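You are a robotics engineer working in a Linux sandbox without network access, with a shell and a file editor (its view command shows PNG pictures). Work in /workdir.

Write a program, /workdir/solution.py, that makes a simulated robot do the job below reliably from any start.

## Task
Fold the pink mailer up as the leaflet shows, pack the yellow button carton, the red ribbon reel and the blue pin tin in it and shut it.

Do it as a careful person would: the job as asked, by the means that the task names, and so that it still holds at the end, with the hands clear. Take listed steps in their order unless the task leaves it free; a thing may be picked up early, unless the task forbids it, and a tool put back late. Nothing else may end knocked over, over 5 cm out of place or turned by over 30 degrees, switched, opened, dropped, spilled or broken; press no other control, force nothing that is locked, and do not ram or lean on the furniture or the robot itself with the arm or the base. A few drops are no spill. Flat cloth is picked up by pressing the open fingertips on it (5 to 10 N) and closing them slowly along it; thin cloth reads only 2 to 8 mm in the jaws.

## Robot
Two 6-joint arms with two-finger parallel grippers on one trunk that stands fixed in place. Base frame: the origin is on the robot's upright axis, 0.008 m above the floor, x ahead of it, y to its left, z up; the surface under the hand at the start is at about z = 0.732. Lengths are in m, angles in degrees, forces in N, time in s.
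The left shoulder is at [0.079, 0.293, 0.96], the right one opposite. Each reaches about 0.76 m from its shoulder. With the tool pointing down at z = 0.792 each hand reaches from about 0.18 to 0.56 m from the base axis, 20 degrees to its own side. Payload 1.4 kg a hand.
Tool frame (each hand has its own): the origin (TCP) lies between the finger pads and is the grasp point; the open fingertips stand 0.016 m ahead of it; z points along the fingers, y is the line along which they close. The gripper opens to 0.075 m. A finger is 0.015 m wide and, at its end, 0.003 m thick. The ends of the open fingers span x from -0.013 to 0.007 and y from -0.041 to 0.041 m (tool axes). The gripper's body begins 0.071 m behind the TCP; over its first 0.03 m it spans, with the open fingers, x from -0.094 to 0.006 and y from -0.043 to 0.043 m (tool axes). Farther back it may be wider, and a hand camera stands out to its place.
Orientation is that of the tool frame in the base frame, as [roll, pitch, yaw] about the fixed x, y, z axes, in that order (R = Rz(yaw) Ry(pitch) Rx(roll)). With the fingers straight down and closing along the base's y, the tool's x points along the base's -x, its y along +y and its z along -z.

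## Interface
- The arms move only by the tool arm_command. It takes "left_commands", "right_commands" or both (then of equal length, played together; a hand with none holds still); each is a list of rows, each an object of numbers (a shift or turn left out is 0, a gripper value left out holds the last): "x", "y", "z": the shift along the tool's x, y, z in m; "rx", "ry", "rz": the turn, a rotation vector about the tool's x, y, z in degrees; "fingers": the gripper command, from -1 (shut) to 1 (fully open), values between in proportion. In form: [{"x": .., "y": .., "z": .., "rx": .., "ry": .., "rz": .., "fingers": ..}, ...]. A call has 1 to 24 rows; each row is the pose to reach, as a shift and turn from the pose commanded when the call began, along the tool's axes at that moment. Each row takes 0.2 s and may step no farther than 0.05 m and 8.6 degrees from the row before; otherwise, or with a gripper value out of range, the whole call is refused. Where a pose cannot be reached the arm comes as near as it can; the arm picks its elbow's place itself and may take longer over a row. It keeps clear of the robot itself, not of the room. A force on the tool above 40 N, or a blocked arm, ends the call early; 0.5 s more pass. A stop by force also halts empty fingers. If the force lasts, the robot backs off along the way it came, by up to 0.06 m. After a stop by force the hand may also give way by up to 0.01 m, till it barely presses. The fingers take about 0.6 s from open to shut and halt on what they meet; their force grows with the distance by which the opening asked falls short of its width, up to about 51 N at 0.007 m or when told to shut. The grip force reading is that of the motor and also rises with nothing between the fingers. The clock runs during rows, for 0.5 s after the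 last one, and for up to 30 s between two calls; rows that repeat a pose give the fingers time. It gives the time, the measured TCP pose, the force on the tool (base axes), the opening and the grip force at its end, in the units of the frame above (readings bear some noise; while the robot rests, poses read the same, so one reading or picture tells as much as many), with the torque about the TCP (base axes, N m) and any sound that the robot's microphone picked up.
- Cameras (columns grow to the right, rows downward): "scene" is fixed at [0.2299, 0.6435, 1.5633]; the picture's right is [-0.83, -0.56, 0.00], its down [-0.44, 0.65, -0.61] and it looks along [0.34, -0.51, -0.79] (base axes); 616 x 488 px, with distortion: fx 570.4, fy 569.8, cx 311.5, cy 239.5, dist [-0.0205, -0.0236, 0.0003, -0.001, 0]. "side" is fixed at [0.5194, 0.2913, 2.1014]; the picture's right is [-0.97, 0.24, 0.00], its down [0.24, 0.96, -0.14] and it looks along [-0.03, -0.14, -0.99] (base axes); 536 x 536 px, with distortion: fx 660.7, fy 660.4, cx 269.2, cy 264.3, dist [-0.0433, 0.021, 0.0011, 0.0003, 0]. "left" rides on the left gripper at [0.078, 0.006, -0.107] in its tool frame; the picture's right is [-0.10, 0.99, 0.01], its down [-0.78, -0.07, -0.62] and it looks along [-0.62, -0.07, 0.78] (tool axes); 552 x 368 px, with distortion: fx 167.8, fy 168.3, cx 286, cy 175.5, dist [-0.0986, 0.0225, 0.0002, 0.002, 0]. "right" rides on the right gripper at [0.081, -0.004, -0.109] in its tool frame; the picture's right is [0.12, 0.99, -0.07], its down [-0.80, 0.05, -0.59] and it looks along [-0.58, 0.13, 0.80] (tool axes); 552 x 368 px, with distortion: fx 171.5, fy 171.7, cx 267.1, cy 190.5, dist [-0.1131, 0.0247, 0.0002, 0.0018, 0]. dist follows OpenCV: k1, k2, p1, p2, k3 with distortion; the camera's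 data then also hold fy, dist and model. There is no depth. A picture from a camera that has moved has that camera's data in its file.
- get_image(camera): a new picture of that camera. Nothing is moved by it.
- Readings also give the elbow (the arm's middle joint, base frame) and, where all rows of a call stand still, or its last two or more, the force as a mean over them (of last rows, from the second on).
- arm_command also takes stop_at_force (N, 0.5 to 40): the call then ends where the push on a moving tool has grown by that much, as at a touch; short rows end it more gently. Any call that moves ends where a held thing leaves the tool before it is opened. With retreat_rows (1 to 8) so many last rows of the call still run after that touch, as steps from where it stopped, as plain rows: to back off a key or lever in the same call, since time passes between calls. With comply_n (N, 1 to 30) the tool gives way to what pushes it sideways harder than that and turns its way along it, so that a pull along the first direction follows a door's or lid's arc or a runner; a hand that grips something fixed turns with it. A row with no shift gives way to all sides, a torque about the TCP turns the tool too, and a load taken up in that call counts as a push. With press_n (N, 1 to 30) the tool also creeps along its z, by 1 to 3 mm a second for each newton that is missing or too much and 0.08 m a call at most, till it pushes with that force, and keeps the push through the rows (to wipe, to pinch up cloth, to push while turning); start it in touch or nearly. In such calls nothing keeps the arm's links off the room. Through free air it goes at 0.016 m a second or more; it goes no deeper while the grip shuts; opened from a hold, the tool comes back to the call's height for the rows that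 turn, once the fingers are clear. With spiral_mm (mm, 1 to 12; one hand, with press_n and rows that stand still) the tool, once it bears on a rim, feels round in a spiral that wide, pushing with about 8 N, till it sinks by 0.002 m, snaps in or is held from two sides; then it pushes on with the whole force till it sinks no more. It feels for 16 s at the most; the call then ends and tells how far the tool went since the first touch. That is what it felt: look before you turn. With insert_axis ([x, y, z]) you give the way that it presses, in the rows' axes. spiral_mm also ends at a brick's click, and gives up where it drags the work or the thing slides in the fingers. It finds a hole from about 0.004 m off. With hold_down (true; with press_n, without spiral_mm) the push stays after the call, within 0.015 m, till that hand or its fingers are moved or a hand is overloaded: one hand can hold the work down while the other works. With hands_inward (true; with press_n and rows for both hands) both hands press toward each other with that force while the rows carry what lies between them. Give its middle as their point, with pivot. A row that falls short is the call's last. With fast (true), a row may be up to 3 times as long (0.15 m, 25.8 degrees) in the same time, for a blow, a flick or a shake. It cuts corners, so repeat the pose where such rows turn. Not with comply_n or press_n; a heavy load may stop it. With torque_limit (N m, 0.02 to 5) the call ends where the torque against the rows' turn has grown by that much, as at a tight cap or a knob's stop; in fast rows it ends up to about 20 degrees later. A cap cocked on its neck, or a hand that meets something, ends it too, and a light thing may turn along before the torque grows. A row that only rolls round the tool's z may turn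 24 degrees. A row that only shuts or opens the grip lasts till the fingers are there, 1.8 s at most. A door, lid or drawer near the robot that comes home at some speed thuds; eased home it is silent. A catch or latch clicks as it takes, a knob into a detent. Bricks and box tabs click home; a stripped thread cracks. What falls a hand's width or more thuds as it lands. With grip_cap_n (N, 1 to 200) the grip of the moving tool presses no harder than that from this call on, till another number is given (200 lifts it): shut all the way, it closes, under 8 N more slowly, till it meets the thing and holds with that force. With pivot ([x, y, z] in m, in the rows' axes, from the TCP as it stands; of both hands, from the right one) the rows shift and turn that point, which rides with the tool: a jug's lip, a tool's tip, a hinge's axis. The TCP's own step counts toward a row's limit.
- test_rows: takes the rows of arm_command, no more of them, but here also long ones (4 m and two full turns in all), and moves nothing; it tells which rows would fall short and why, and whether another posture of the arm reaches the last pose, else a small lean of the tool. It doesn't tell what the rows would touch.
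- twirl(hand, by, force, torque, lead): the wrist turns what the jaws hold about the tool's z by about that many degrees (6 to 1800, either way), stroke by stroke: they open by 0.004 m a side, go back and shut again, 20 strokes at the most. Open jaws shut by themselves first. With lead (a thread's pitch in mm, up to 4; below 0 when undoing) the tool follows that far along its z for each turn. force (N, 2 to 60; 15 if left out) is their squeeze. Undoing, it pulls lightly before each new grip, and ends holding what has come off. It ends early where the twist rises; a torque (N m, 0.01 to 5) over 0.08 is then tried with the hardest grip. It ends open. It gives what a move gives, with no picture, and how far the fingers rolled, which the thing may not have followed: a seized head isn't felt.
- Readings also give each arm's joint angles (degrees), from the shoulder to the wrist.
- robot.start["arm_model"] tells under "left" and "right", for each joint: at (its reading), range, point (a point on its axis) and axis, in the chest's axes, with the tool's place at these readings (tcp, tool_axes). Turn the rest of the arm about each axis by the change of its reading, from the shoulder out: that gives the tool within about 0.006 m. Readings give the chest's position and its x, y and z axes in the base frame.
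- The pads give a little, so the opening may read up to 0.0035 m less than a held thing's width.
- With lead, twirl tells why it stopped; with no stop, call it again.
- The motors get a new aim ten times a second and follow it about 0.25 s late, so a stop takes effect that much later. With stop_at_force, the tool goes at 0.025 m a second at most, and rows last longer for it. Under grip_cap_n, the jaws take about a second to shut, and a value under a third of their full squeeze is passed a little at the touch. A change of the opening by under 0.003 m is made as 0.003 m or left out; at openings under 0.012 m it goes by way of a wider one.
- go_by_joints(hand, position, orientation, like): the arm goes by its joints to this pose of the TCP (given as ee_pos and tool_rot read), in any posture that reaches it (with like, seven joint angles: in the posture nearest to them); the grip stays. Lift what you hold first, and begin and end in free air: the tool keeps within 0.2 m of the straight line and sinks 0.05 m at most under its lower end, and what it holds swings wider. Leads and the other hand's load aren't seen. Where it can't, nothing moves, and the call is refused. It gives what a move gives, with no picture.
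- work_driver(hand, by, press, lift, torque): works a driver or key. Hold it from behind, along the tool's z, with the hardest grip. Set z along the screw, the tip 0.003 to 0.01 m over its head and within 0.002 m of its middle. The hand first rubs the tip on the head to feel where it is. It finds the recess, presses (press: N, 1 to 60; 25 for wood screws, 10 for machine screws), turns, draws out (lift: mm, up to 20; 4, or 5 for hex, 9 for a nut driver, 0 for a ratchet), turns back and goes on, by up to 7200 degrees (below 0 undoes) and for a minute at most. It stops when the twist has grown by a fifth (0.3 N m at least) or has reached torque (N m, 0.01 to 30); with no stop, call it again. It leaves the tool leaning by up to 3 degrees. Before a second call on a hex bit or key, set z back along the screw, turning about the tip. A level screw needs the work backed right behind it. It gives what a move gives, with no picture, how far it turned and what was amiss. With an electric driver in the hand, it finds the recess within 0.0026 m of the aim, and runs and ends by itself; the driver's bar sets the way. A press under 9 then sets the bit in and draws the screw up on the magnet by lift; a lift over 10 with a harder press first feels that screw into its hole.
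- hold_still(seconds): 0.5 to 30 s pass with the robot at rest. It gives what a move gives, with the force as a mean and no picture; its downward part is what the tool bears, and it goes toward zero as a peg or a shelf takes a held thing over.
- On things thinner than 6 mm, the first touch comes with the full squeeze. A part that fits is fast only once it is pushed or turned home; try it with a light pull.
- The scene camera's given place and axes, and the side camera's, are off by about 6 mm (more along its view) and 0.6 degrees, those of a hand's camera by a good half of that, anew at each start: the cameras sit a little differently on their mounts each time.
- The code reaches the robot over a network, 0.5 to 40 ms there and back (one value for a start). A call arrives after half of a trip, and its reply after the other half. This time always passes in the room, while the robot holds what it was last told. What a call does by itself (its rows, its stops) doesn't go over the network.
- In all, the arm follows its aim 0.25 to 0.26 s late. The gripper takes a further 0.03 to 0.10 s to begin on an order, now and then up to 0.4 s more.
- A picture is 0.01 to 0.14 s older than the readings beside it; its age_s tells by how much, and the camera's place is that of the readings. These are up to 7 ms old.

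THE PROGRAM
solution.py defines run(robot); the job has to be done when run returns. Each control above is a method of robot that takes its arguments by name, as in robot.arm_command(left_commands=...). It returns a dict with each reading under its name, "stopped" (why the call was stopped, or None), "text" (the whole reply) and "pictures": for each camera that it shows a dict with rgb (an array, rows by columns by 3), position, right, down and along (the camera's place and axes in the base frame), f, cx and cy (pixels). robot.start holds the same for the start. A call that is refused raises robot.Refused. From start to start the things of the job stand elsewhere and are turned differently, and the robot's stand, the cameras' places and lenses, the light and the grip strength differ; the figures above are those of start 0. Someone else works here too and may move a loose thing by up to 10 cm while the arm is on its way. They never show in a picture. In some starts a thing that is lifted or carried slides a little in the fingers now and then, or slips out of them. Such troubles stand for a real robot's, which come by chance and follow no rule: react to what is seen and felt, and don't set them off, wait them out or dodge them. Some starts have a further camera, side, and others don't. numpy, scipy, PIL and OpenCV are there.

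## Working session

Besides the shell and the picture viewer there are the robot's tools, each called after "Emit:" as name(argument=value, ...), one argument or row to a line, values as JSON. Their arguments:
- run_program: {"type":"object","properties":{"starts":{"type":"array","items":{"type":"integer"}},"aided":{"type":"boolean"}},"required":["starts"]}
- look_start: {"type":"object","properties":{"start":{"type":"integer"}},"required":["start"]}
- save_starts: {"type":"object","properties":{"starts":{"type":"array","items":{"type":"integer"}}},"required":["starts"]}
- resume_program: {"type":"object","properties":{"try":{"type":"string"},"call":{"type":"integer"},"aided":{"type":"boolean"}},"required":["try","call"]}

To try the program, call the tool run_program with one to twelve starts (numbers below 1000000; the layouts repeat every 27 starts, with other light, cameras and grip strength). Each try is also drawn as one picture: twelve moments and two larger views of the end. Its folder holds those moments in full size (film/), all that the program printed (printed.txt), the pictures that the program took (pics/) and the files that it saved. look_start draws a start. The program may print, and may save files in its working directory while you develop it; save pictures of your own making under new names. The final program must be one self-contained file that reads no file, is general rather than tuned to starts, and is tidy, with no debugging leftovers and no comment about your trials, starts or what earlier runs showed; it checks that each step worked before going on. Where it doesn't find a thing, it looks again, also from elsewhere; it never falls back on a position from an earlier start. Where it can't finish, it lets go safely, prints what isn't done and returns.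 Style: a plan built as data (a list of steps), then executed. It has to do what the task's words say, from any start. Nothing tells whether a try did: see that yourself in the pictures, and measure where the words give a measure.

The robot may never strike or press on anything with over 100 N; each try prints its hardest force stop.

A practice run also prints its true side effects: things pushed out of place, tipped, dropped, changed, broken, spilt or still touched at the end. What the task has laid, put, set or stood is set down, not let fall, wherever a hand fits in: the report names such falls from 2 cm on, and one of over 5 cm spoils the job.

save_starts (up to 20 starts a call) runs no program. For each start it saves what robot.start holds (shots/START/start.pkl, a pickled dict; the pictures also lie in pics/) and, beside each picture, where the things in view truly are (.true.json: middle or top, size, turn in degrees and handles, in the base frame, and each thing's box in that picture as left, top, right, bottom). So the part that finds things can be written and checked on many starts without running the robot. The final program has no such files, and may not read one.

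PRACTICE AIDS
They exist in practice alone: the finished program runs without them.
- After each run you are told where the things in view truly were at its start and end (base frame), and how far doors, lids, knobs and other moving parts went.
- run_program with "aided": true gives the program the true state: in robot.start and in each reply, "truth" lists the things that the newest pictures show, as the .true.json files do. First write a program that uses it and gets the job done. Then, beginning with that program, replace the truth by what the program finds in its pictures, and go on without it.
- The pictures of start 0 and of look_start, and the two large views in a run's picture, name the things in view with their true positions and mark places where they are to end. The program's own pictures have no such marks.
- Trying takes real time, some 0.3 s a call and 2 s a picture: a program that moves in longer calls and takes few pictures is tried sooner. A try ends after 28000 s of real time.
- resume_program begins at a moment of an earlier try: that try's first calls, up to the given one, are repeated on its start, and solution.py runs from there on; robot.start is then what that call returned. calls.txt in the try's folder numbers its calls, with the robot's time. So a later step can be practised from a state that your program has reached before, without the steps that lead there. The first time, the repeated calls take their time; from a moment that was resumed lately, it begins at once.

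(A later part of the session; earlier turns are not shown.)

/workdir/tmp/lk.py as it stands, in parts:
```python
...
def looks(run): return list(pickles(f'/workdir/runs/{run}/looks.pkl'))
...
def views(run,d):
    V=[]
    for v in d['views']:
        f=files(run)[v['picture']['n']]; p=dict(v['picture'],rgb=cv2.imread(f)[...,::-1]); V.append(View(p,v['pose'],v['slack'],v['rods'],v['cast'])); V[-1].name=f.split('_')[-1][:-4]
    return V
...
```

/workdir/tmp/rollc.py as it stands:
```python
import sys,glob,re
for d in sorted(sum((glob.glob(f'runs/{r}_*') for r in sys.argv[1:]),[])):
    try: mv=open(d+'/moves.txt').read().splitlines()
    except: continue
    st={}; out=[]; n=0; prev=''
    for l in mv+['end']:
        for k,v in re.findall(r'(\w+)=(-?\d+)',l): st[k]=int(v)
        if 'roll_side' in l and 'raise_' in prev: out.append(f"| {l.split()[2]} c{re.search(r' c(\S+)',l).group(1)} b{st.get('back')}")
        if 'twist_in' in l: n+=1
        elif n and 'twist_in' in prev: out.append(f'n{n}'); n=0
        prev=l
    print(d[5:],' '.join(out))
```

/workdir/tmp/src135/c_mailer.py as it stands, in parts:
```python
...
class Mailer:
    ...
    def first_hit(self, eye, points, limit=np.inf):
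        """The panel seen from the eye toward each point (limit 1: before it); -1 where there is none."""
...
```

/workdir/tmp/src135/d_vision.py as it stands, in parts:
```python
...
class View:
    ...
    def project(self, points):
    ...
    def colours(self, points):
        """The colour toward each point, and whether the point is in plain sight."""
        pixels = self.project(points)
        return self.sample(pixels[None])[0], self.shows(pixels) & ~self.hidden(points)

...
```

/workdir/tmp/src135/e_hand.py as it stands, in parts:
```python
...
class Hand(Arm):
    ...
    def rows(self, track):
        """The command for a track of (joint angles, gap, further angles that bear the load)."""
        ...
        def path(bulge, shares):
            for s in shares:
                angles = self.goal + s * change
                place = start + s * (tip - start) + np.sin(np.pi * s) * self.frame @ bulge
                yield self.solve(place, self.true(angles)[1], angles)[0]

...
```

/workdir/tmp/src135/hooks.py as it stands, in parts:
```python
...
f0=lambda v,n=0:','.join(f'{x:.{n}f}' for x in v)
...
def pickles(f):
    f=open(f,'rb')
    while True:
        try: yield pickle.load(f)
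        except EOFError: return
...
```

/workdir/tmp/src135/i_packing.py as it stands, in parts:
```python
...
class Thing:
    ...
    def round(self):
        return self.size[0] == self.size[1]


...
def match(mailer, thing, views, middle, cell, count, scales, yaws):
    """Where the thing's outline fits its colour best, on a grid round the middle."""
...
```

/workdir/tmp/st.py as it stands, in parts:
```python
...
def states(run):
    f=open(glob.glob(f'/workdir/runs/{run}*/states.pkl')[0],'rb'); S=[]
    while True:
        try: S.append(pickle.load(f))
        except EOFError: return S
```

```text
truly, at the end (base frame, m): pink mailer right wall top middle [0.398, 0.007, 0.798], turned to 88.1 degrees (shut 90.0, open 0.0); pink mailer left wall top middle [0.384, 0.187, 0.798], turned to 93.3 degrees (shut 90.0, open 0.0); notions board middle [0.389, -0.067, 0.737], turned -87.0 degrees; pink mailer right outer wall middle [0.398, 0.004, 0.766], turned to 89.6 degrees (shut 90.0, open 0.0); pink mailer left outer wall middle [0.383, 0.19, 0.766], turned to 89.6 degrees (shut 90.0, open 0.0); pink mailer right lid wing middle [0.398, 0.015, 0.772], turned to 89.1 degrees (shut 90.0, open 0.0); pink mailer right inner wall middle [0.398, 0.011, 0.767], turned to 91.3 degrees (shut 90.0, open 0.0); pink mailer left lid wing middle [0.385, 0.179, 0.772], turned to 89.0 degrees (shut 90.0, open 0.0); pink mailer left inner wall middle [0.384, 0.183, 0.766], turned to 86.0 degrees (shut 90.0, open 0.0); pink mailer lid middle [0.392, 0.097, 0.795], turned to 91.5 degrees (shut 90.0, open 0.0); pink mailer tuck flap middle [0.335, 0.092, 0.765], turned to 88.1 degrees (shut 90.0, open 0.0); pink mailer front wall middle [0.332, 0.092, 0.766], turned to 89.4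 degrees (shut 90.0, open 0.0); pink mailer back wall middle [0.449, 0.102, 0.766], turned to 90.8 degrees (shut 90.0, open 0.0); open mailing box middle [0.618, 0.54, 0.795], turned 13.0 degrees; mailer leaflet middle [0.766, 0.18, 0.866], turned -91.0 degrees; small yellow t-shirt middle [0.373, 0.718, 0.768], its own corners (two of the hem, then the upper outer ends) [[0.342, 0.707, 0.746], [0.367, 0.7, 0.739], [0.431, 0.632, 0.738], [0.347, 0.818, 0.739]], the middle of its top edge [0.417, 0.735, 0.739], 21% lying open
truly, parts that move: pink mailer front wall turns from 90 (shut) to 0 (open) degrees: 0 at the start, 0 to 140.2 on the way, 89.4 at the end; pink mailer back wall turns from 90 (shut) to 0 (open) degrees: -0 at the start, -0 to 141.7 on the way, 90.8 at the end; pink mailer right outer wall turns from 90 (shut) to 0 (open) degrees: -0 at the start, -0 to 90.4 on the way, 89.6 at the end; pink mailer right front ear turns from 90 (shut) to 0 (open) degrees: -0 at the start, -11 to 150 on the way, 89.5 at the end; pink mailer left outer wall turns from 90 (shut) to 0 (open) degrees: -0 at the start, -0 to 90.4 on the way, 89.6 at the end; pink mailer left front ear turns from 90 (shut) to 0 (open) degrees: -0 at the start, -11 to 148.2 on the way, 89.5 at the end; pink mailer right wall top turns from 90 (shut) to 0 (open) degrees: 0 at the start, 0 to 89.4 on the way, 88.1 at the end; pink mailer right back ear turns from 90 (shut) to 0 (open) degrees: 0 at the start, -11.8 to 144.7 on the way, 89.5 at the end
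slide the blank within reach: the blank did not slide all the way
slide the blank within reach: the blank did not slide all the way
lift the front wall off the table: the front crease stands at 5 degrees

start 117: the program ran to its end; ended at 993 s after 1298 calls; force stops 0; side effects: none; picture: runs/139_start117/film.png
truly, at the start (base frame, m): pink mailer middle [0.43, 0.134, 0.738], turned -87.0 degrees; yellow button carton middle [0.417, -0.137, 0.754], turned 156.0 degrees; pink mailer inside top [0.434, 0.135, 0.74], turned -87.0 degrees; red ribbon reel middle [0.561, -0.152, 0.754], turned 147.0 degrees; blue pin tin middle [0.483, -0.174, 0.754], turned 76.0 degrees; pink mailer front wall middle [0.34, 0.13, 0.738], turned to 0.0 degrees (shut 90.0, open 0.0); pink mailer left front ear middle [0.335, 0.246, 0.738], turned to -0.0 degrees (shut 90.0, open 0.0); pink mailer left outer wall middle [0.423, 0.259, 0.738], turned to -0.0 degrees (shut 90.0, open 0.0); pink mailer left wall top middle [0.421, 0.294, 0.738], turned to 0.0 degrees (shut 90.0, open 0.0); pink mailer right front ear middle [0.347, 0.014, 0.738], turned to -0.0 degrees (shut 90.0, open 0.0); pink mailer back wall middle [0.52, 0.139, 0.738], turned to -0.0 degrees (shut 90.0, open 0.0); pink mailer left inner wall middle [0.42, 0.328, 0.738], turned to 0.0 degrees (shut 90.0, open 0.0); pink mailer right outer wall middle [0.436, 0.009, 0.738], turned to -0.0 degrees (shut 90.0, open 0.0); pink mailer left back ear middle [0.513, 0.255, 0.738], turned to 0.0 degrees (shut 90.0, open 0.0); pink mailer right wall top middle [0.438, -0.025, 0.738], turned to 0.0 degrees (shut 90.0, open 0.0); pink mailer right back ear middle [0.525, 0.023, 0.738], turned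 to 0.0 degrees (shut 90.0, open 0.0)
truly, at the end (base frame, m): pink mailer right wall top middle [0.369, -0.072, 0.801], turned to 92.7 degrees (shut 90.0, open 0.0); pink mailer left wall top middle [0.375, 0.108, 0.801], turned to 92.5 degrees (shut 90.0, open 0.0); pink mailer right outer wall middle [0.369, -0.076, 0.77], turned to 89.6 degrees (shut 90.0, open 0.0); pink mailer right lid wing middle [0.37, -0.065, 0.776], turned to 89.0 degrees (shut 90.0, open 0.0); pink mailer right inner wall middle [0.369, -0.068, 0.77], turned to 86.6 degrees (shut 90.0, open 0.0); pink mailer left outer wall middle [0.375, 0.111, 0.77], turned to 89.6 degrees (shut 90.0, open 0.0); pink mailer left lid wing middle [0.376, 0.1, 0.776], turned to 89.0 degrees (shut 90.0, open 0.0); pink mailer left inner wall middle [0.375, 0.104, 0.77], turned to 86.9 degrees (shut 90.0, open 0.0); notions board middle [0.489, -0.158, 0.741], turned 82.0 degrees; pink mailer lid middle [0.373, 0.018, 0.799], turned to 91.5 degrees (shut 90.0, open 0.0); pink mailer back wall middle [0.43, 0.016, 0.77], turned to 90.8 degrees (shut 90.0, open 0.0); pink mailer tuck flap middle [0.316, 0.02, 0.769], turned to 88.1 degrees (shut 90.0, open 0.0); pink mailer front wall middle [0.313, 0.02, 0.77], turned to 89.4 degrees (shut 90.0, open 0.0); small yellow t-shirt middle [0.483, 0.644, 0.771], its own corners (two of the hem, then the upper outer ends) [[0.45, 0.636, 0.749], [0.475, 0.627, 0.742], [0.533, 0.553, 0.742], [0.465, 0.746, 0.742]], the middle of its top edge [0.528, 0.657, 0.742], 21% lying open
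truly, parts that move: pink mailer front wall turns from 90 (shut) to 0 (open) degrees: 0 at the start, 0 to 141.5 on the way, 89.4 at the end; pink mailer left front ear turns from 90 (shut) to 0 (open) degrees: -0 at the start, -13.9 to 151 on the way, 89.5 at the end; pink mailer left outer wall turns from 90 (shut) to 0 (open) degrees: -0 at the start, -0 to 90.5 on the way, 89.6 at the end; pink mailer left wall top turns from 90 (shut) to 0 (open) degrees: 0 at the start, 0 to 98 on the way, 92.5 at the end; pink mailer right front ear turns from 90 (shut) to 0 (open) degrees: -0 at the start, -13.9 to 153.9 on the way, 89.5 at the end; pink mailer back wall turns from 90 (shut) to 0 (open) degrees: -0 at the start, -0 to 147 on the way, 90.8 at the end; pink mailer left inner wall turns from 90 (shut) to 0 (open) degrees: 0 at the start, 0 to 107.3 on the way, 86.9 at the end; pink mailer right outer wall turns from 90 (shut) to 0 (open) degrees: -0 at the start, -0 to 90.5 on the way, 89.6 at the end

start 122: the program ran to its end; ended at 1020 s after 1323 calls; force stops 0; side effects: none; picture: runs/139_start122/film.png
truly, at the start (base frame, m): pink mailer middle [0.328, 0.175, 0.739], turned -79.0 degrees; yellow button carton middle [0.494, -0.106, 0.754], turned -124.0 degrees; pink mailer inside top [0.332, 0.176, 0.74], turned -79.0 degrees; red ribbon reel middle [0.328, -0.105, 0.754], turned -72.0 degrees; blue pin tin middle [0.426, -0.086, 0.754], turned 136.0 degrees; pink mailer left outer wall middle [0.304, 0.298, 0.739], turned to -0.0 degrees (shut 90.0, open 0.0); pink mailer back wall middle [0.417, 0.193, 0.739], turned to -0.0 degrees (shut 90.0, open 0.0); pink mailer front wall middle [0.239, 0.158, 0.739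], turned to 0.0 degrees (shut 90.0, open 0.0); pink mailer left back ear middle [0.393, 0.306, 0.739], turned to 0.0 degrees (shut 90.0, open 0.0); pink mailer left wall top middle [0.297, 0.332, 0.739], turned to 0.0 degrees (shut 90.0, open 0.0); pink mailer left front ear middle [0.218, 0.272, 0.739], turned to -0.0 degrees (shut 90.0, open 0.0); pink mailer left inner wall middle [0.29, 0.366, 0.739], turned to 0.0 degrees (shut 90.0, open 0.0); pink mailer right outer wall middle [0.352, 0.053, 0.739], turned to -0.0 degrees (shut 90.0, open 0.0); pink mailer lid middle [0.504, 0.21, 0.739], turned to -0.0 degrees (shut 90.0, open 0.0); pink mailer right back ear middle [0.438, 0.078, 0.739], turned to 0.0 degrees (shut 90.0, open 0.0); pink mailer left lid wing middle [0.484, 0.313, 0.739], turned to 0.0 degrees (shut 90.0, open 0.0)
truly, at the end (base frame, m): pink mailer right wall top middle [0.377, -0.028, 0.802], turned to 92.6 degrees (shut 90.0, open 0.0); pink mailer left wall top middle [0.375, 0.153, 0.802], turned to 92.7 degrees (shut 90.0, open 0.0); notions board middle [0.421, -0.108, 0.742], turned -89.0 degrees; pink mailer right outer wall middle [0.377, -0.031, 0.771], turned to 89.6 degrees (shut 90.0, open 0.0); pink mailer right lid wing middle [0.378, -0.019, 0.776], turned to 90.2 degrees (shut 90.0, open 0.0); pink mailer right inner wall middle [0.377, -0.024, 0.771], turned to 86.7 degrees (shut 90.0, open 0.0); pink mailer left outer wall middle [0.375, 0.156, 0.771], turned to 89.6 degrees (shut 90.0, open 0.0); pink mailer left lid wing middle [0.376, 0.144, 0.776], turned to 90.3 degrees (shut 90.0, open 0.0); pink mailer left inner wall middle [0.375, 0.149, 0.771], turned to 86.7 degrees (shut 90.0, open 0.0); pink mailer lid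 middle [0.377, 0.063, 0.8], turned to 91.5 degrees (shut 90.0, open 0.0); pink mailer back wall middle [0.435, 0.063, 0.771], turned to 90.8 degrees (shut 90.0, open 0.0); pink mailer tuck flap middle [0.32, 0.062, 0.769], turned to 88.1 degrees (shut 90.0, open 0.0); pink mailer front wall middle [0.317, 0.062, 0.77], turned to 89.4 degrees (shut 90.0, open 0.0); mailer leaflet middle [0.758, 0.203, 0.87], turned -89.0 degrees; open mailing box middle [0.635, 0.604, 0.799], turned 167.0 degrees; small yellow t-shirt middle [0.379, 0.696, 0.772], its own corners (two of the hem, then the upper outer ends) [[0.347, 0.685, 0.75], [0.373, 0.678, 0.742], [0.436, 0.609, 0.742], [0.354, 0.797, 0.743]], the middle of its top edge [0.423, 0.712, 0.743], 21% lying open
truly, parts that move: pink mailer left outer wall turns from 90 (shut) to 0 (open) degrees: -0 at the start, -0 to 90.4 on the way, 89.6 at the end; pink mailer back wall turns from 90 (shut) to 0 (open) degrees: -0 at the start, -0 to 142.6 on the way, 90.8 at the end; pink mailer front wall turns from 90 (shut) to 0 (open) degrees: 0 at the start, 0 to 140.9 on the way, 89.4 at the end; pink mailer left back ear turns from 90 (shut) to 0 (open) degrees: 0 at the start, -13.8 to 145.1 on the way, 89.5 at the end; pink mailer left wall top turns from 90 (shut) to 0 (open) degrees: 0 at the start, 0 to 94 on the way, 92.7 at the end; pink mailer left front ear turns from 90 (shut) to 0 (open) degrees: -0 at the start, -12.5 to 149.7 on the way, 89.5 at the end; pink mailer left inner wall turns from 90 (shut) to 0 (open) degrees: 0 at the start, 0 to 113.5 on the way, 86.7 at the end; pink mailer right outer wall turns from 90 (shut) to 0 (open) degrees: -0 at the start, -0.3 to 90.4 on the way, 89.6 at the end
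```

```bash
cd /workdir && cp -r src tmp/src139; cat src/i_packing.py
```

```text
from h_walls import *


# ---------------------------------------------------------------- the things to pack

THICKNESS, BOARD = 16, 9
HOVER = 85      # the height at which a held thing clears the walls
ASIDE = 225     # the v at which the hand clears the lid
LOOK_IN = Way((-15, -45, 110), leaning(-90, 8, 10))


@dataclass(eq=False)
class Thing:
    """tint: how much a colour is its own. berth: u, v, and the hand's pitch and lean there."""
    name: str
    size: tuple
    tint: callable
    berth: tuple

    @property
    def round(self):
        return self.size[0] == self.size[1]


THINGS = [
    Thing('yellow button carton', (75, 49), lambda red, blue: ramp(-blue - 2 * abs(red - .03), .08, .35),
          (2, 45, 34, -10)),
    Thing('red ribbon reel', (46, 46), lambda red, blue: ramp(red + np.minimum(blue, 0), .35, .6),
          (24, -51, 39, 10)),
    Thing('blue pin tin', (46, 46), lambda red, blue: ramp(np.minimum(2.5 * blue, blue - red), .08, .35),
          (-14, -11, 26, 0))]


@dataclass
class Sighting:
    """How well a thing's outline fits, and where in the room its top is."""
    thing: Thing
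    score: float
    top: np.ndarray
    yaw: float

    def balls(self):
        ring = np.array([rot(Z, angle) @ X for angle in range(0, 360, 15)])
        if not self.thing.round:
            ring /= 1.2 * abs(ring).max(1)[:, None]
        ring = ring * (*np.divide(self.thing.size, 2) - 4, 0) @ rot(Z, self.yaw).T
        return np.c_[self.top - 7 * Z + np.r_[ring, ring[::3] / 2], np.full(32, 8)]


def match(mailer, thing, views, middle, cell, count, scales, yaws):
    """Where the thing's outline fits its colour best, on a grid round the middle."""
    def grid(count):
        return cell * np.moveaxis(np.mgrid[-count:count + 1, -count:count + 1, :1][..., 0], 0, -1)

    points, total, weight = (middle + grid(count)).reshape(-1, 3), 0, .03
    for view in views:
        colour, plain = view.colours(points)
        plain &= mailer.first_hit(view.eye, points, 1) < 0
        sharp = plain * (view.picture['f'] / norm(points - view.eye, axis=1)) ** 2
        total, weight = total + sharp * thing.tint(colour[:, 0], colour[:, 1]), weight + sharp
    chart = cv2.morphologyEx((total / weight).reshape(2 * count + 1, -1), cv2.MORPH_CLOSE,
                             cv2.getStructuringElement(cv2.MORPH_ELLIPSE, (12 // cell | 1,) * 2))
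    found = []
    for size, yaw in product(np.outer(scales, thing.size), [0] if thing.round else yaws):
        near = (grid(54 // cell) @ rot(Z, yaw))[..., :2]
        beyond = norm(near, axis=-1) - size[0] / 2 if thing.round else (abs(near) - size / 2).max(-1)
        inside = ramp(beyond, cell / 2, -cell / 2)
        rim, around = inside * (beyond > -10), (1 - inside) * (beyond < 7)
        scores = cv2.filter2D(chart, -1, rim / rim.sum() - around / around.sum(), borderType=cv2.BORDER_CONSTANT)
        found.append(Sighting(thing, scores.max(), points[scores.argmax()], yaw))
    return max(found, key=lambda sighting: sighting.score)


def spot(job, thing, views):
    """Finds a thing on the table, on the board or in the mailer; None if it is not to be seen."""
    found = []
    for height in job.mailer.origin[2] + THICKNESS + np.array([0, BOARD - HALF_CARD]):
        rough = match(job.mailer, thing, views, (470, -70, height), 4, 89, [1], range(0, 180, 15))
        found.append(match(job.mailer, thing, views, rough.top, 1, 60, (.9, .97, 1.04, 1.11),
                           rough.yaw + np.arange(-12, 13, 3)))
    low, high = found
    on_board = job.table.at(job.table.to_things, high.top) < 0 or high.score > low.score + .03
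    best = high if on_board and not job.mailer.holds(low.top) else low
    return best if best.score > .33 else None


def take_stock(job):
    views = job.look()
    return {thing: seen for thing in THINGS if (seen := spot(job, thing, views))}


def seek(hand, thing):
    """Looks for the things, from elsewhere too till this one is seen."""
    for lookout in None, PARK.but((60, 90, 0), gap=75), LOOK_IN, PARK.but((-20, 160, 20)):
        if lookout:
            hand.swing(lookout)
        if thing in (stock := take_stock(hand.job)):
            return stock
    raise Trouble(f'the {thing.name} is not in sight')


def gripping(bottom, heading, pitch, lean, gap):
    """Jaws on both sides of a thing, with the fingers' lowest corner just above what it lies on."""
    axes = rot(Z, heading) @ leaning(0, pitch, lean)
    corner = max(-7 * axes[2, 0], 13 * axes[2, 0]) + 15 * abs(axes[2, 1])
    return Way(bottom + 3 * axes[:, 2] * (1, 1, 0) + (2 + corner) * Z, axes, gap)


def plan_grasp(hand, stock, thing):
    """The best grip that the arm can come down to without touching anything else; None if there is none."""
    job, seen = hand.job, stock[thing]
    bottom = (seen.top - THICKNESS * Z - job.frame.origin) @ hand.frame
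    tall = np.vstack([TRUNK + (0, 0, 0, 18), job.mailer.balls() + (0, 0, 0, 3 if job.mailer.holds(seen.top) else 12)])
    balls = np.vstack([tall] + [other.balls() for other in stock.values() if other is not seen])
    along = (hand.sign * (seen.yaw - job.frame.yaw)) % 180
    headings, leans = (range(-120, 61, 15), [0]) if thing.round else ((along, along - 180), (0, -8, 8))
    options = []
    for heading, pitch, lean in product(headings, range(-10, 55, 8), leans):
        centred = gripping(bottom, heading, pitch, lean, 72)
        angles, miss = hand.posture(centred)
        above = [hand.solve(*hand.in_room(centred.but(height * Z)), angles) for height in (30, 60, HOVER)]
        if max(miss, above[-1][1]) > 1 or min(clearance(hand.rods(q, 72), tall) for q, _ in above) < 0:
            continue
        for offset, gap in (0, 72), (-6, 72), (6, 72), (0, 60):
            grasp = centred.but(offset * centred.axes[:, 1] * (1, 1, 0), gap=gap)
            room = clearance(hand.rods(hand.solve(*hand.in_room(grasp), angles)[0], gap), balls)
            cost = (abs(pitch - thing.berth[2] + 2) + 2 * abs(lean) + 3 * abs(offset) + 4 * max(0, 8 - room)
                    + abs(angles[5]) / 10 + 40 * miss - 3 * gap)
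            if room > -3:
                options.append((cost, grasp))
    return min(options, key=lambda option: option[0], default=(0, None))[1]


def aside(way):
    """A pose behind the lid moved outward, the farther the more the hand is turned, till it can pass."""
    u, v, _ = way.place
    return way.but((u > 59) * max(0, ASIDE + 90 * abs(way.axes[0, 1]) - v) * Y)


def approach(hand, way):
    if norm(hand.here().place - way.place) > 60:
        hand.swing(aside(way))
    hand.swing(way)


def nudge(hand, stock, thing, berth):
    """Drags and turns a thing that cannot be gripped where it lies, with the fingertips on its top."""
    seen = stock[thing]
    top = (seen.top - hand.job.frame.origin) @ hand.frame

    def frees(by, shift):
        moved = replace(seen, top=seen.top + .7 * hand.frame @ shift, yaw=seen.yaw + .8 * hand.sign * by)
        return plan_grasp(hand, {**stock, thing: moved}, thing)

    if hand.job.mailer.holds(seen.top):
        start = Way(top + 3 * Z, leaning(0, 31 + top[0] / 3, -top[1] / 5), 16)
        by, shift, push = 0, (berth - top) * (1, 1, 0), 1.5
    else:
        moves = product([0] if thing.round else (0, 25, -25, 55, -55), 14 * np.array([0 * X, X, -X, Y, -Y]))
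        by, shift = next((move for move in moves if frees(*move)), (0, 25 * unit(((0, ASIDE, 0) - top) * (1, 1, 0))))
        start, push = reaching(hand, top).but(gap=30).turned(-by / 2 * Z, top), 6
    approach(hand, start.but(70 * Z))
    hand.go(start.but(15 * Z))
    hand.creep(start)
    hand.follow([start.turned(s * by * Z, top).but(s * shift - 2 * Z, force=push * (unit(s * shift) / 3 - Z))
                 for s in (0, .35, .7, 1)], limit=15, within=4)
    hand.go(hand.here().but(2 * Z), hand.here().but(70 * Z))


def pack(hand, thing, leeway):
    """Takes a thing from wherever it lies and sets it down in the mailer, so near to its berth."""
    job, (u, v, pitch, lean) = hand.job, thing.berth
    berth = np.array([u, v, 0])

    def settled():
        middle, rim = ((points - job.frame.origin) @ hand.frame
                       for points in (stock[thing].top, stock[thing].balls()[:, :3]))
        under_lid = (rim[:, 0] < -44) | (rim[:, 0] < 15) & (abs(rim[:, 1]) > 72)
        return norm((middle - berth)[:2]) < leeway and job.mailer.holds(stock[thing].top) and not under_lid.any()

    def carry(*ways):
        hand.go(*ways, speed=90, spin=45)
        if hand.width < width - 12:
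            job.fallen.add(thing)
            raise Trouble(f'the {thing.name} has slipped out of the fingers')

    stock, fallen = seek(hand, thing), thing in job.fallen
    job.fallen.discard(thing)
    for _ in range(4):
        grasp = plan_grasp(hand, stock, thing) if fallen or not settled() else None
        if settled() and not grasp:
            hand.park()
            return None
        if not grasp:
            nudge(hand, stock, thing, berth)
            return f'the {thing.name} had to be moved first'
        if norm(hand.here().place - grasp.place - HOVER * Z) < 20:
            break
        approach(hand, grasp.but(HOVER * Z))
        stock = seek(hand, thing)
    hand.go(grasp.but(HOVER * Z), grasp.but(24 * Z), speed=90, spin=50)
    hand.creep(grasp)
    if hand.lag > 9:
        raise Trouble(f'the fingers do not get down beside the {thing.name}')
    held = grasp.but(gap=0)
    hand.go(held, held, keep=True, grip=9)
    width = hand.width
    if not 33 < width < 62:
        raise Trouble(f'the {thing.name} is not between the fingers')
    down = gripping(np.clip(berth, width / 2 - 75, 75 - width / 2), 0, pitch, lean, 0)
    lifted = held.but(HOVER * Z)
    route = [lifted, aside(lifted), Way((-20, aside(lifted).place[1], 100), down.axes),
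             down.but((-10, -v / 3, HOVER))]
    behind = [hand.in_room(held)]
    try:
        for way in route:
            carry(way)
            behind.insert(0, hand.in_room(way))
        job.look()
        carry(route[-1], down.but((0, -v / 3, 42)), down.but(38 * Z))
        hand.creep(down.but(19 * Z))
        hand.go(down, keep=True, speed=30)
    except Trouble:
        if thing not in job.fallen:
            carry(*(hand.from_room(*pose) for pose in behind))
        raise
    free = down.but(gap=width + 9)
    hand.go(free, free, keep=True)
    hand.go(free.but(30 * Z), free.but((-10, 0, 95), gap=20), speed=80, grip=45)
    hand.swing(LOOK_IN)
    stock = seek(hand, thing)
    hand.park()
    return None if settled() else f'the {thing.name} is not where it belongs'
```

```bash
cd /workdir && grep -E '\[1[89]\]' runs/139_start107/log.txt | cut -c1-150 | head -3; ls runs/139_start107/pics/*.png | tail -8 | xargs -n1 basename | tr '\n' ' '; grep -E '\[(19|2[0-3])\]' runs/139_start106/log.txt | cut -c1-110; python3 tmp/rollc.py 139; cat tmp/pv.py | head -20
```

```text
#867 619s [18] make_room left ok 386,13,-0
#947 694s [19] pack right FAIL Trouble('the yellow button carton is not in sight')['pack:231', 'seek:99'] 388,14,0
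#985 733s [19] pack right FAIL Trouble('the yellow button carton is not in sight')['pack:187', 'seek:99'] 388,14,0
980_side.png 993_scene.png 994_right.png 995_left.png 996_side.png 997_scene.png 998_right.png 999_left.png #927 686s [19] pack right FAIL the yellow button carton is not where it belongs 382,31,2
#957 708s [19] pack right FAIL the yellow button carton had to be moved first 382,31,1
#987 728s [19] pack right FAIL the yellow button carton had to be moved first 377,34,1
#997 738s [19] pack right ok 370,35,1
#1049 791s [20] pack right ok 374,39,-0
#1101 846s [21] pack right ok 374,39,-0
#1105 846s [22] pack right ok 374,39,-1
#1109 846s [23] pack right ok 374,39,-1
139_start102 | r c1,4,0,1 b86 n10 n5 | l c2,-3,0,-1 b86 n7
139_start106 | r c2,1,0,0 b84 n10 | l c2,-3,0,-0 b87 n7
139_start107 | r c0,1,0,1 b86 n10 | l c-0,0,0,-0 b86 n9
139_start113 | r c4,3,0,1 b85 n10 | l c1,-1,0,-1 b88 n10
139_start114 | r c2,-1,0,0 b86 n10 | l c2,-6,0,0 b86 n7
139_start116 | r c5,6,0,0 b84 n11 n4 | l c3,-2,0,-0 b86 n7
139_start117 | r c1,0,0,0 b88 n10 | l c0,-1,0,0 b88 n10
139_start122 | r c1,3,0,1 b84 n8 | l c2,-3,0,-0 b88 n7
139_start97 | r c2,2,0,1 b84 n7 | l c0,-0,0,-0 b88 n9
139_start98 | r c2,3,0,1 b86 n9 | l c3,6,0,1 b86 n11 n11 n11 | l c1,-2,0,1 b86 n6
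"""pv.py run:n:cam ... -> tmp/a.png (plain pictures)"""
import sys; sys.path[:0]=['/workdir/tmp']
from lk import *
ims=[]
for a in sys.argv[1:]:
    run,n,cam=a.split(':'); d=min(looks(run),key=lambda d:abs(d['n']-int(n)))
    for v in views(run,d):
        if v.name==cam:
            im=v.picture['rgb'][...,::-1]
            if cam not in HANDS:
                x,y=np.clip(v.project(d['after'].origin+(40,-80,30))-(165,110),0,np.array(im.shape[1::-1])-(330,220)).astype(int); im=im[y:y+220,x:x+330]
            ims.append(cv2.resize(im,(480,320),interpolation=cv2.INTER_CUBIC))
while len(ims)%3: ims.append(0*ims[0])
cv2.imwrite('tmp/a.png',np.vstack([np.hstack(ims[i:i+3]) for i in range(0,len(ims),3)]))
```

```bash
cd /workdir && cat tmp/lk.py | head -30; cat > tmp/c107.py <<'E'
import sys; sys.path[:0]=['/workdir/tmp']
from lk import *
run='139_start107'
job=[x for x in pickles(f'runs/{run}/states.pkl')][-1]['job']
for d in looks(run):
    if 868<d['n']<=947:
        job.mailer=d['after']; V=views(run,d); th=THINGS[0]; o=[]
        for height in job.mailer.origin[2] + THICKNESS + np.array([0, BOARD - HALF_CARD]):
            rough = match(job.mailer, th, V, (470, -70, height), 4, 89, [1], range(0, 180, 15))
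            f=match(job.mailer, th, V, rough.top, 1, 60, (.9, .97, 1.04, 1.11), rough.yaw + np.arange(-12, 13, 3))
            o.append(f'{rough.score:.2f} {f.score:.2f} {f0(f.top)} {f.yaw}')
        print(d['n'],[v.name for v in V],o)
print(job.casts)
E
OMP_NUM_THREADS=1 python3 tmp/c107.py
```

```text
"""offline looks: L=looks(run); views(run,d); draw"""
import sys,pickle,glob,time; sys.path[:0]=['/workdir/src','/workdir/tmp']
from hooks import *
def looks(run): return list(pickles(f'/workdir/runs/{run}/looks.pkl'))
_F={}
def files(run):
    if run not in _F: _F[run]=sorted((f for f in glob.glob(f'/workdir/runs/{run}/pics/*.png') if not f.split('/')[-1].startswith('000_')),key=lambda f:int(f.split('/')[-1].split('_')[0]))
    if 'resumed' in open(f'/workdir/runs/{run}/log.txt').readline(): return _F[run][1:]
    return _F[run]
def views(run,d):
    V=[]
    for v in d['views']:
        f=files(run)[v['picture']['n']]; p=dict(v['picture'],rgb=cv2.imread(f)[...,::-1]); V.append(View(p,v['pose'],v['slack'],v['rods'],v['cast'])); V[-1].name=f.split('_')[-1][:-4]
    return V
def draw(view,m,size=460,zoom=2):
    im=cv2.resize(view.picture['rgb'][...,::-1],None,fx=zoom,fy=zoom,interpolation=cv2.INTER_CUBIC); e=Edges(view,m); o,c=e.search(2)
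    for q,s,k in zip(e.pixel,e.outline,c): cv2.circle(im,(int(q[0]*zoom+1),int(q[1]*zoom+1)),1,((255,0,0) if s else (0,160,0)) if k>.3 else (0,255,255),-1)
    x,y=np.clip(view.project(m.origin+30*Z)*zoom-size/2,0,np.array(im.shape[1::-1])-size).astype(int)
    return im[y:y+size,x:x+size]
if __name__=='__main__':
    run=sys.argv[1]; L=looks(run); ims=[]
    for n in sys.argv[2:]:
        d=min(L,key=lambda d:abs(d['n']-int(n))); ims.append(np.hstack([draw(v,d['true'] or d['after'],400,1.5) for v in views(run,d)]))
    cv2.imwrite('/workdir/tmp/a.png',np.vstack(ims))
877 ['scene', 'right', 'left', 'side'] ['0.56 0.64 431,-250,756 153', '0.60 0.62 426,-249,764 156']
883 ['scene', 'right', 'left', 'side'] ['0.54 0.62 431,-250,756 153', '0.59 0.61 426,-249,764 156']
891 ['scene', 'right', 'left', 'side'] ['0.55 0.64 432,-252,756 156', '0.60 0.63 424,-250,764 156']
911 ['scene', 'right', 'left', 'side'] ['0.14 0.14 552,-312,756 138', '0.17 0.17 543,-301,764 135']
929 ['scene', 'right', 'left', 'side'] ['0.12 0.20 393,-36,756 177', '0.11 0.13 394,-238,764 84']
935 ['scene', 'right', 'left', 'side'] ['0.21 0.30 394,-38,756 -3', '0.19 0.27 392,-36,764 -3']
941 ['scene', 'right', 'left', 'side'] ['0.10 0.18 393,-37,756 177', '0.11 0.13 392,-240,764 84']
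947 ['scene', 'right', 'left', 'side'] ['0.22 0.32 394,-38,756 -3', '0.19 0.27 392,-36,764 -3']
{'scene': array([ 0., -0.,  0.]), 'right': array([-0.1, -0.1,  0. ]), 'left': array([-0., -0.,  0.]), 'side': array([ 0. , -0.1,  0. ])}
```

```bash
cd /workdir && grep -n "def colours" -B22 -A14 src/d_vision.py | sed -n 1,60p; cat > tmp/c107b.py <<'E'
import sys; sys.path[:0]=['/workdir/tmp']
from lk import *
run='139_start107'
d=[d for d in looks(run) if d['n']==947][0]; V=views(run,d); m=d['after']; th=THINGS[0]
g=np.moveaxis(np.mgrid[60:-61:-1,60:-61:-1,:1][...,0],0,-1); P=(np.array([394,-38,756])+g).reshape(-1,3); rows=[]
for v in V:
    c,pl=v.colours(P); pl&=m.first_hit(v.eye,P,1)<0; px=v.project(P).astype(np.float32).reshape(121,121,2)
    im=cv2.remap(v.picture['rgb'][...,::-1].copy(),px[...,0],px[...,1],cv2.INTER_LINEAR); t=th.tint(c[:,0],c[:,1]).reshape(121,121)
    T=np.dstack([t*255]*3).astype(np.uint8); T[~pl.reshape(121,121)]=(120,0,0); rows.append(np.vstack([im,T]))
    k=pl&(abs(g[...,0])<30).ravel()&(abs(g[...,1])<20).ravel(); o=pl&((abs(g[...,0])>42)|(abs(g[...,1])>30)).ravel()
    if k.any(): print(v.name,np.round(np.median(c[k],0),2).tolist(),np.round(np.median(c[o],0),2).tolist(),np.round(v.cast,2).tolist())
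cv2.imwrite('tmp/a.png',cv2.resize(np.hstack(rows),None,fx=2,fy=2))
E
OMP_NUM_THREADS=1 python3 tmp/c107b.py
```

```text
32-
33-    def project(self, points):
34-        lens = self.picture
35-        k1, k2, p1, p2, k3 = lens.get('dist', [0] * 5)
36-        x, y, depth = np.moveaxis((points - self.eye) @ self.axes, -1, 0)
37-        x, y = x / np.maximum(depth, 1), y / np.maximum(depth, 1)
38-        r = np.minimum(x * x + y * y, 9)
39-        gain = 1 + r * (k1 + r * (k2 + r * k3))
40-        column = lens['f'] * (x * gain + 2 * p1 * x * y + p2 * (r + 2 * x * x))
41-        row = lens.get('fy', lens['f']) * (y * gain + p1 * (r + 2 * y * y) + 2 * p2 * x * y)
42-        sound = (depth > 10) & (r < 9) & (1 + r * (3 * k1 + 5 * k2 * r) > .2)
43-        return np.where(sound[..., None], np.stack([column, row], -1) + (lens['cx'], lens['cy']), -999)
44-
45-    def shows(self, pixels):
46-        return ((pixels > 4) & (pixels < np.array(self.colour.shape[1::-1]) - 5)).all(-1)
47-
48-    def sample(self, pixels):
49-        if not pixels.size:
50-            return np.zeros(pixels.shape[:-1] + (3,))
51-        return cv2.remap(self.colour, np.float32(pixels), None, cv2.INTER_LINEAR,
52-                         borderMode=cv2.BORDER_REPLICATE)
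53-
54:    def colours(self, points):
55-        """The colour toward each point, and whether the point is in plain sight."""
56-        pixels = self.project(points)
57-        return self.sample(pixels[None])[0], self.shows(pixels) & ~self.hidden(points)
58-
59-    def hidden(self, points):
60-        """Which points lie behind an arm, or close beside it."""
61-        start, end, radius = self.rods[:, :3], self.rods[:, 3:6], self.rods[:, 6] + 6
62-        rays = (points - self.eye)[:, None]
63-        along = unit(rays)
64-        offset, span = start - self.eye, end - start
65-        flat = span - dot(span, along)[..., None] * along
66-        nearest = offset + np.clip(-dot(offset, flat) / (dot(flat, flat) + 1e-9), 0, 1)[..., None] * span
67-        depth = np.clip(dot(nearest, along), 0, norm(rays, axis=-1))
68-        return (norm(nearest - depth[..., None] * along, axis=-1) < radius).any(1)
scene [0.18000000715255737, -0.4300000071525574, 1.8899999856948853] [0.33000001311302185, 0.07999999821186066, 1.5700000524520874] [0.02, -0.01, 0.0]
left [0.1599999964237213, -0.4099999964237213, 1.940000057220459] [0.4000000059604645, 0.029999999329447746, 1.75] [-0.05, -0.05, 0.0]
side [0.11999999731779099, -0.46000000834465027, 1.9199999570846558] [0.28999999165534973, 0.029999999329447746, 1.850000023841858] [0.0, -0.1, 0.0]
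```

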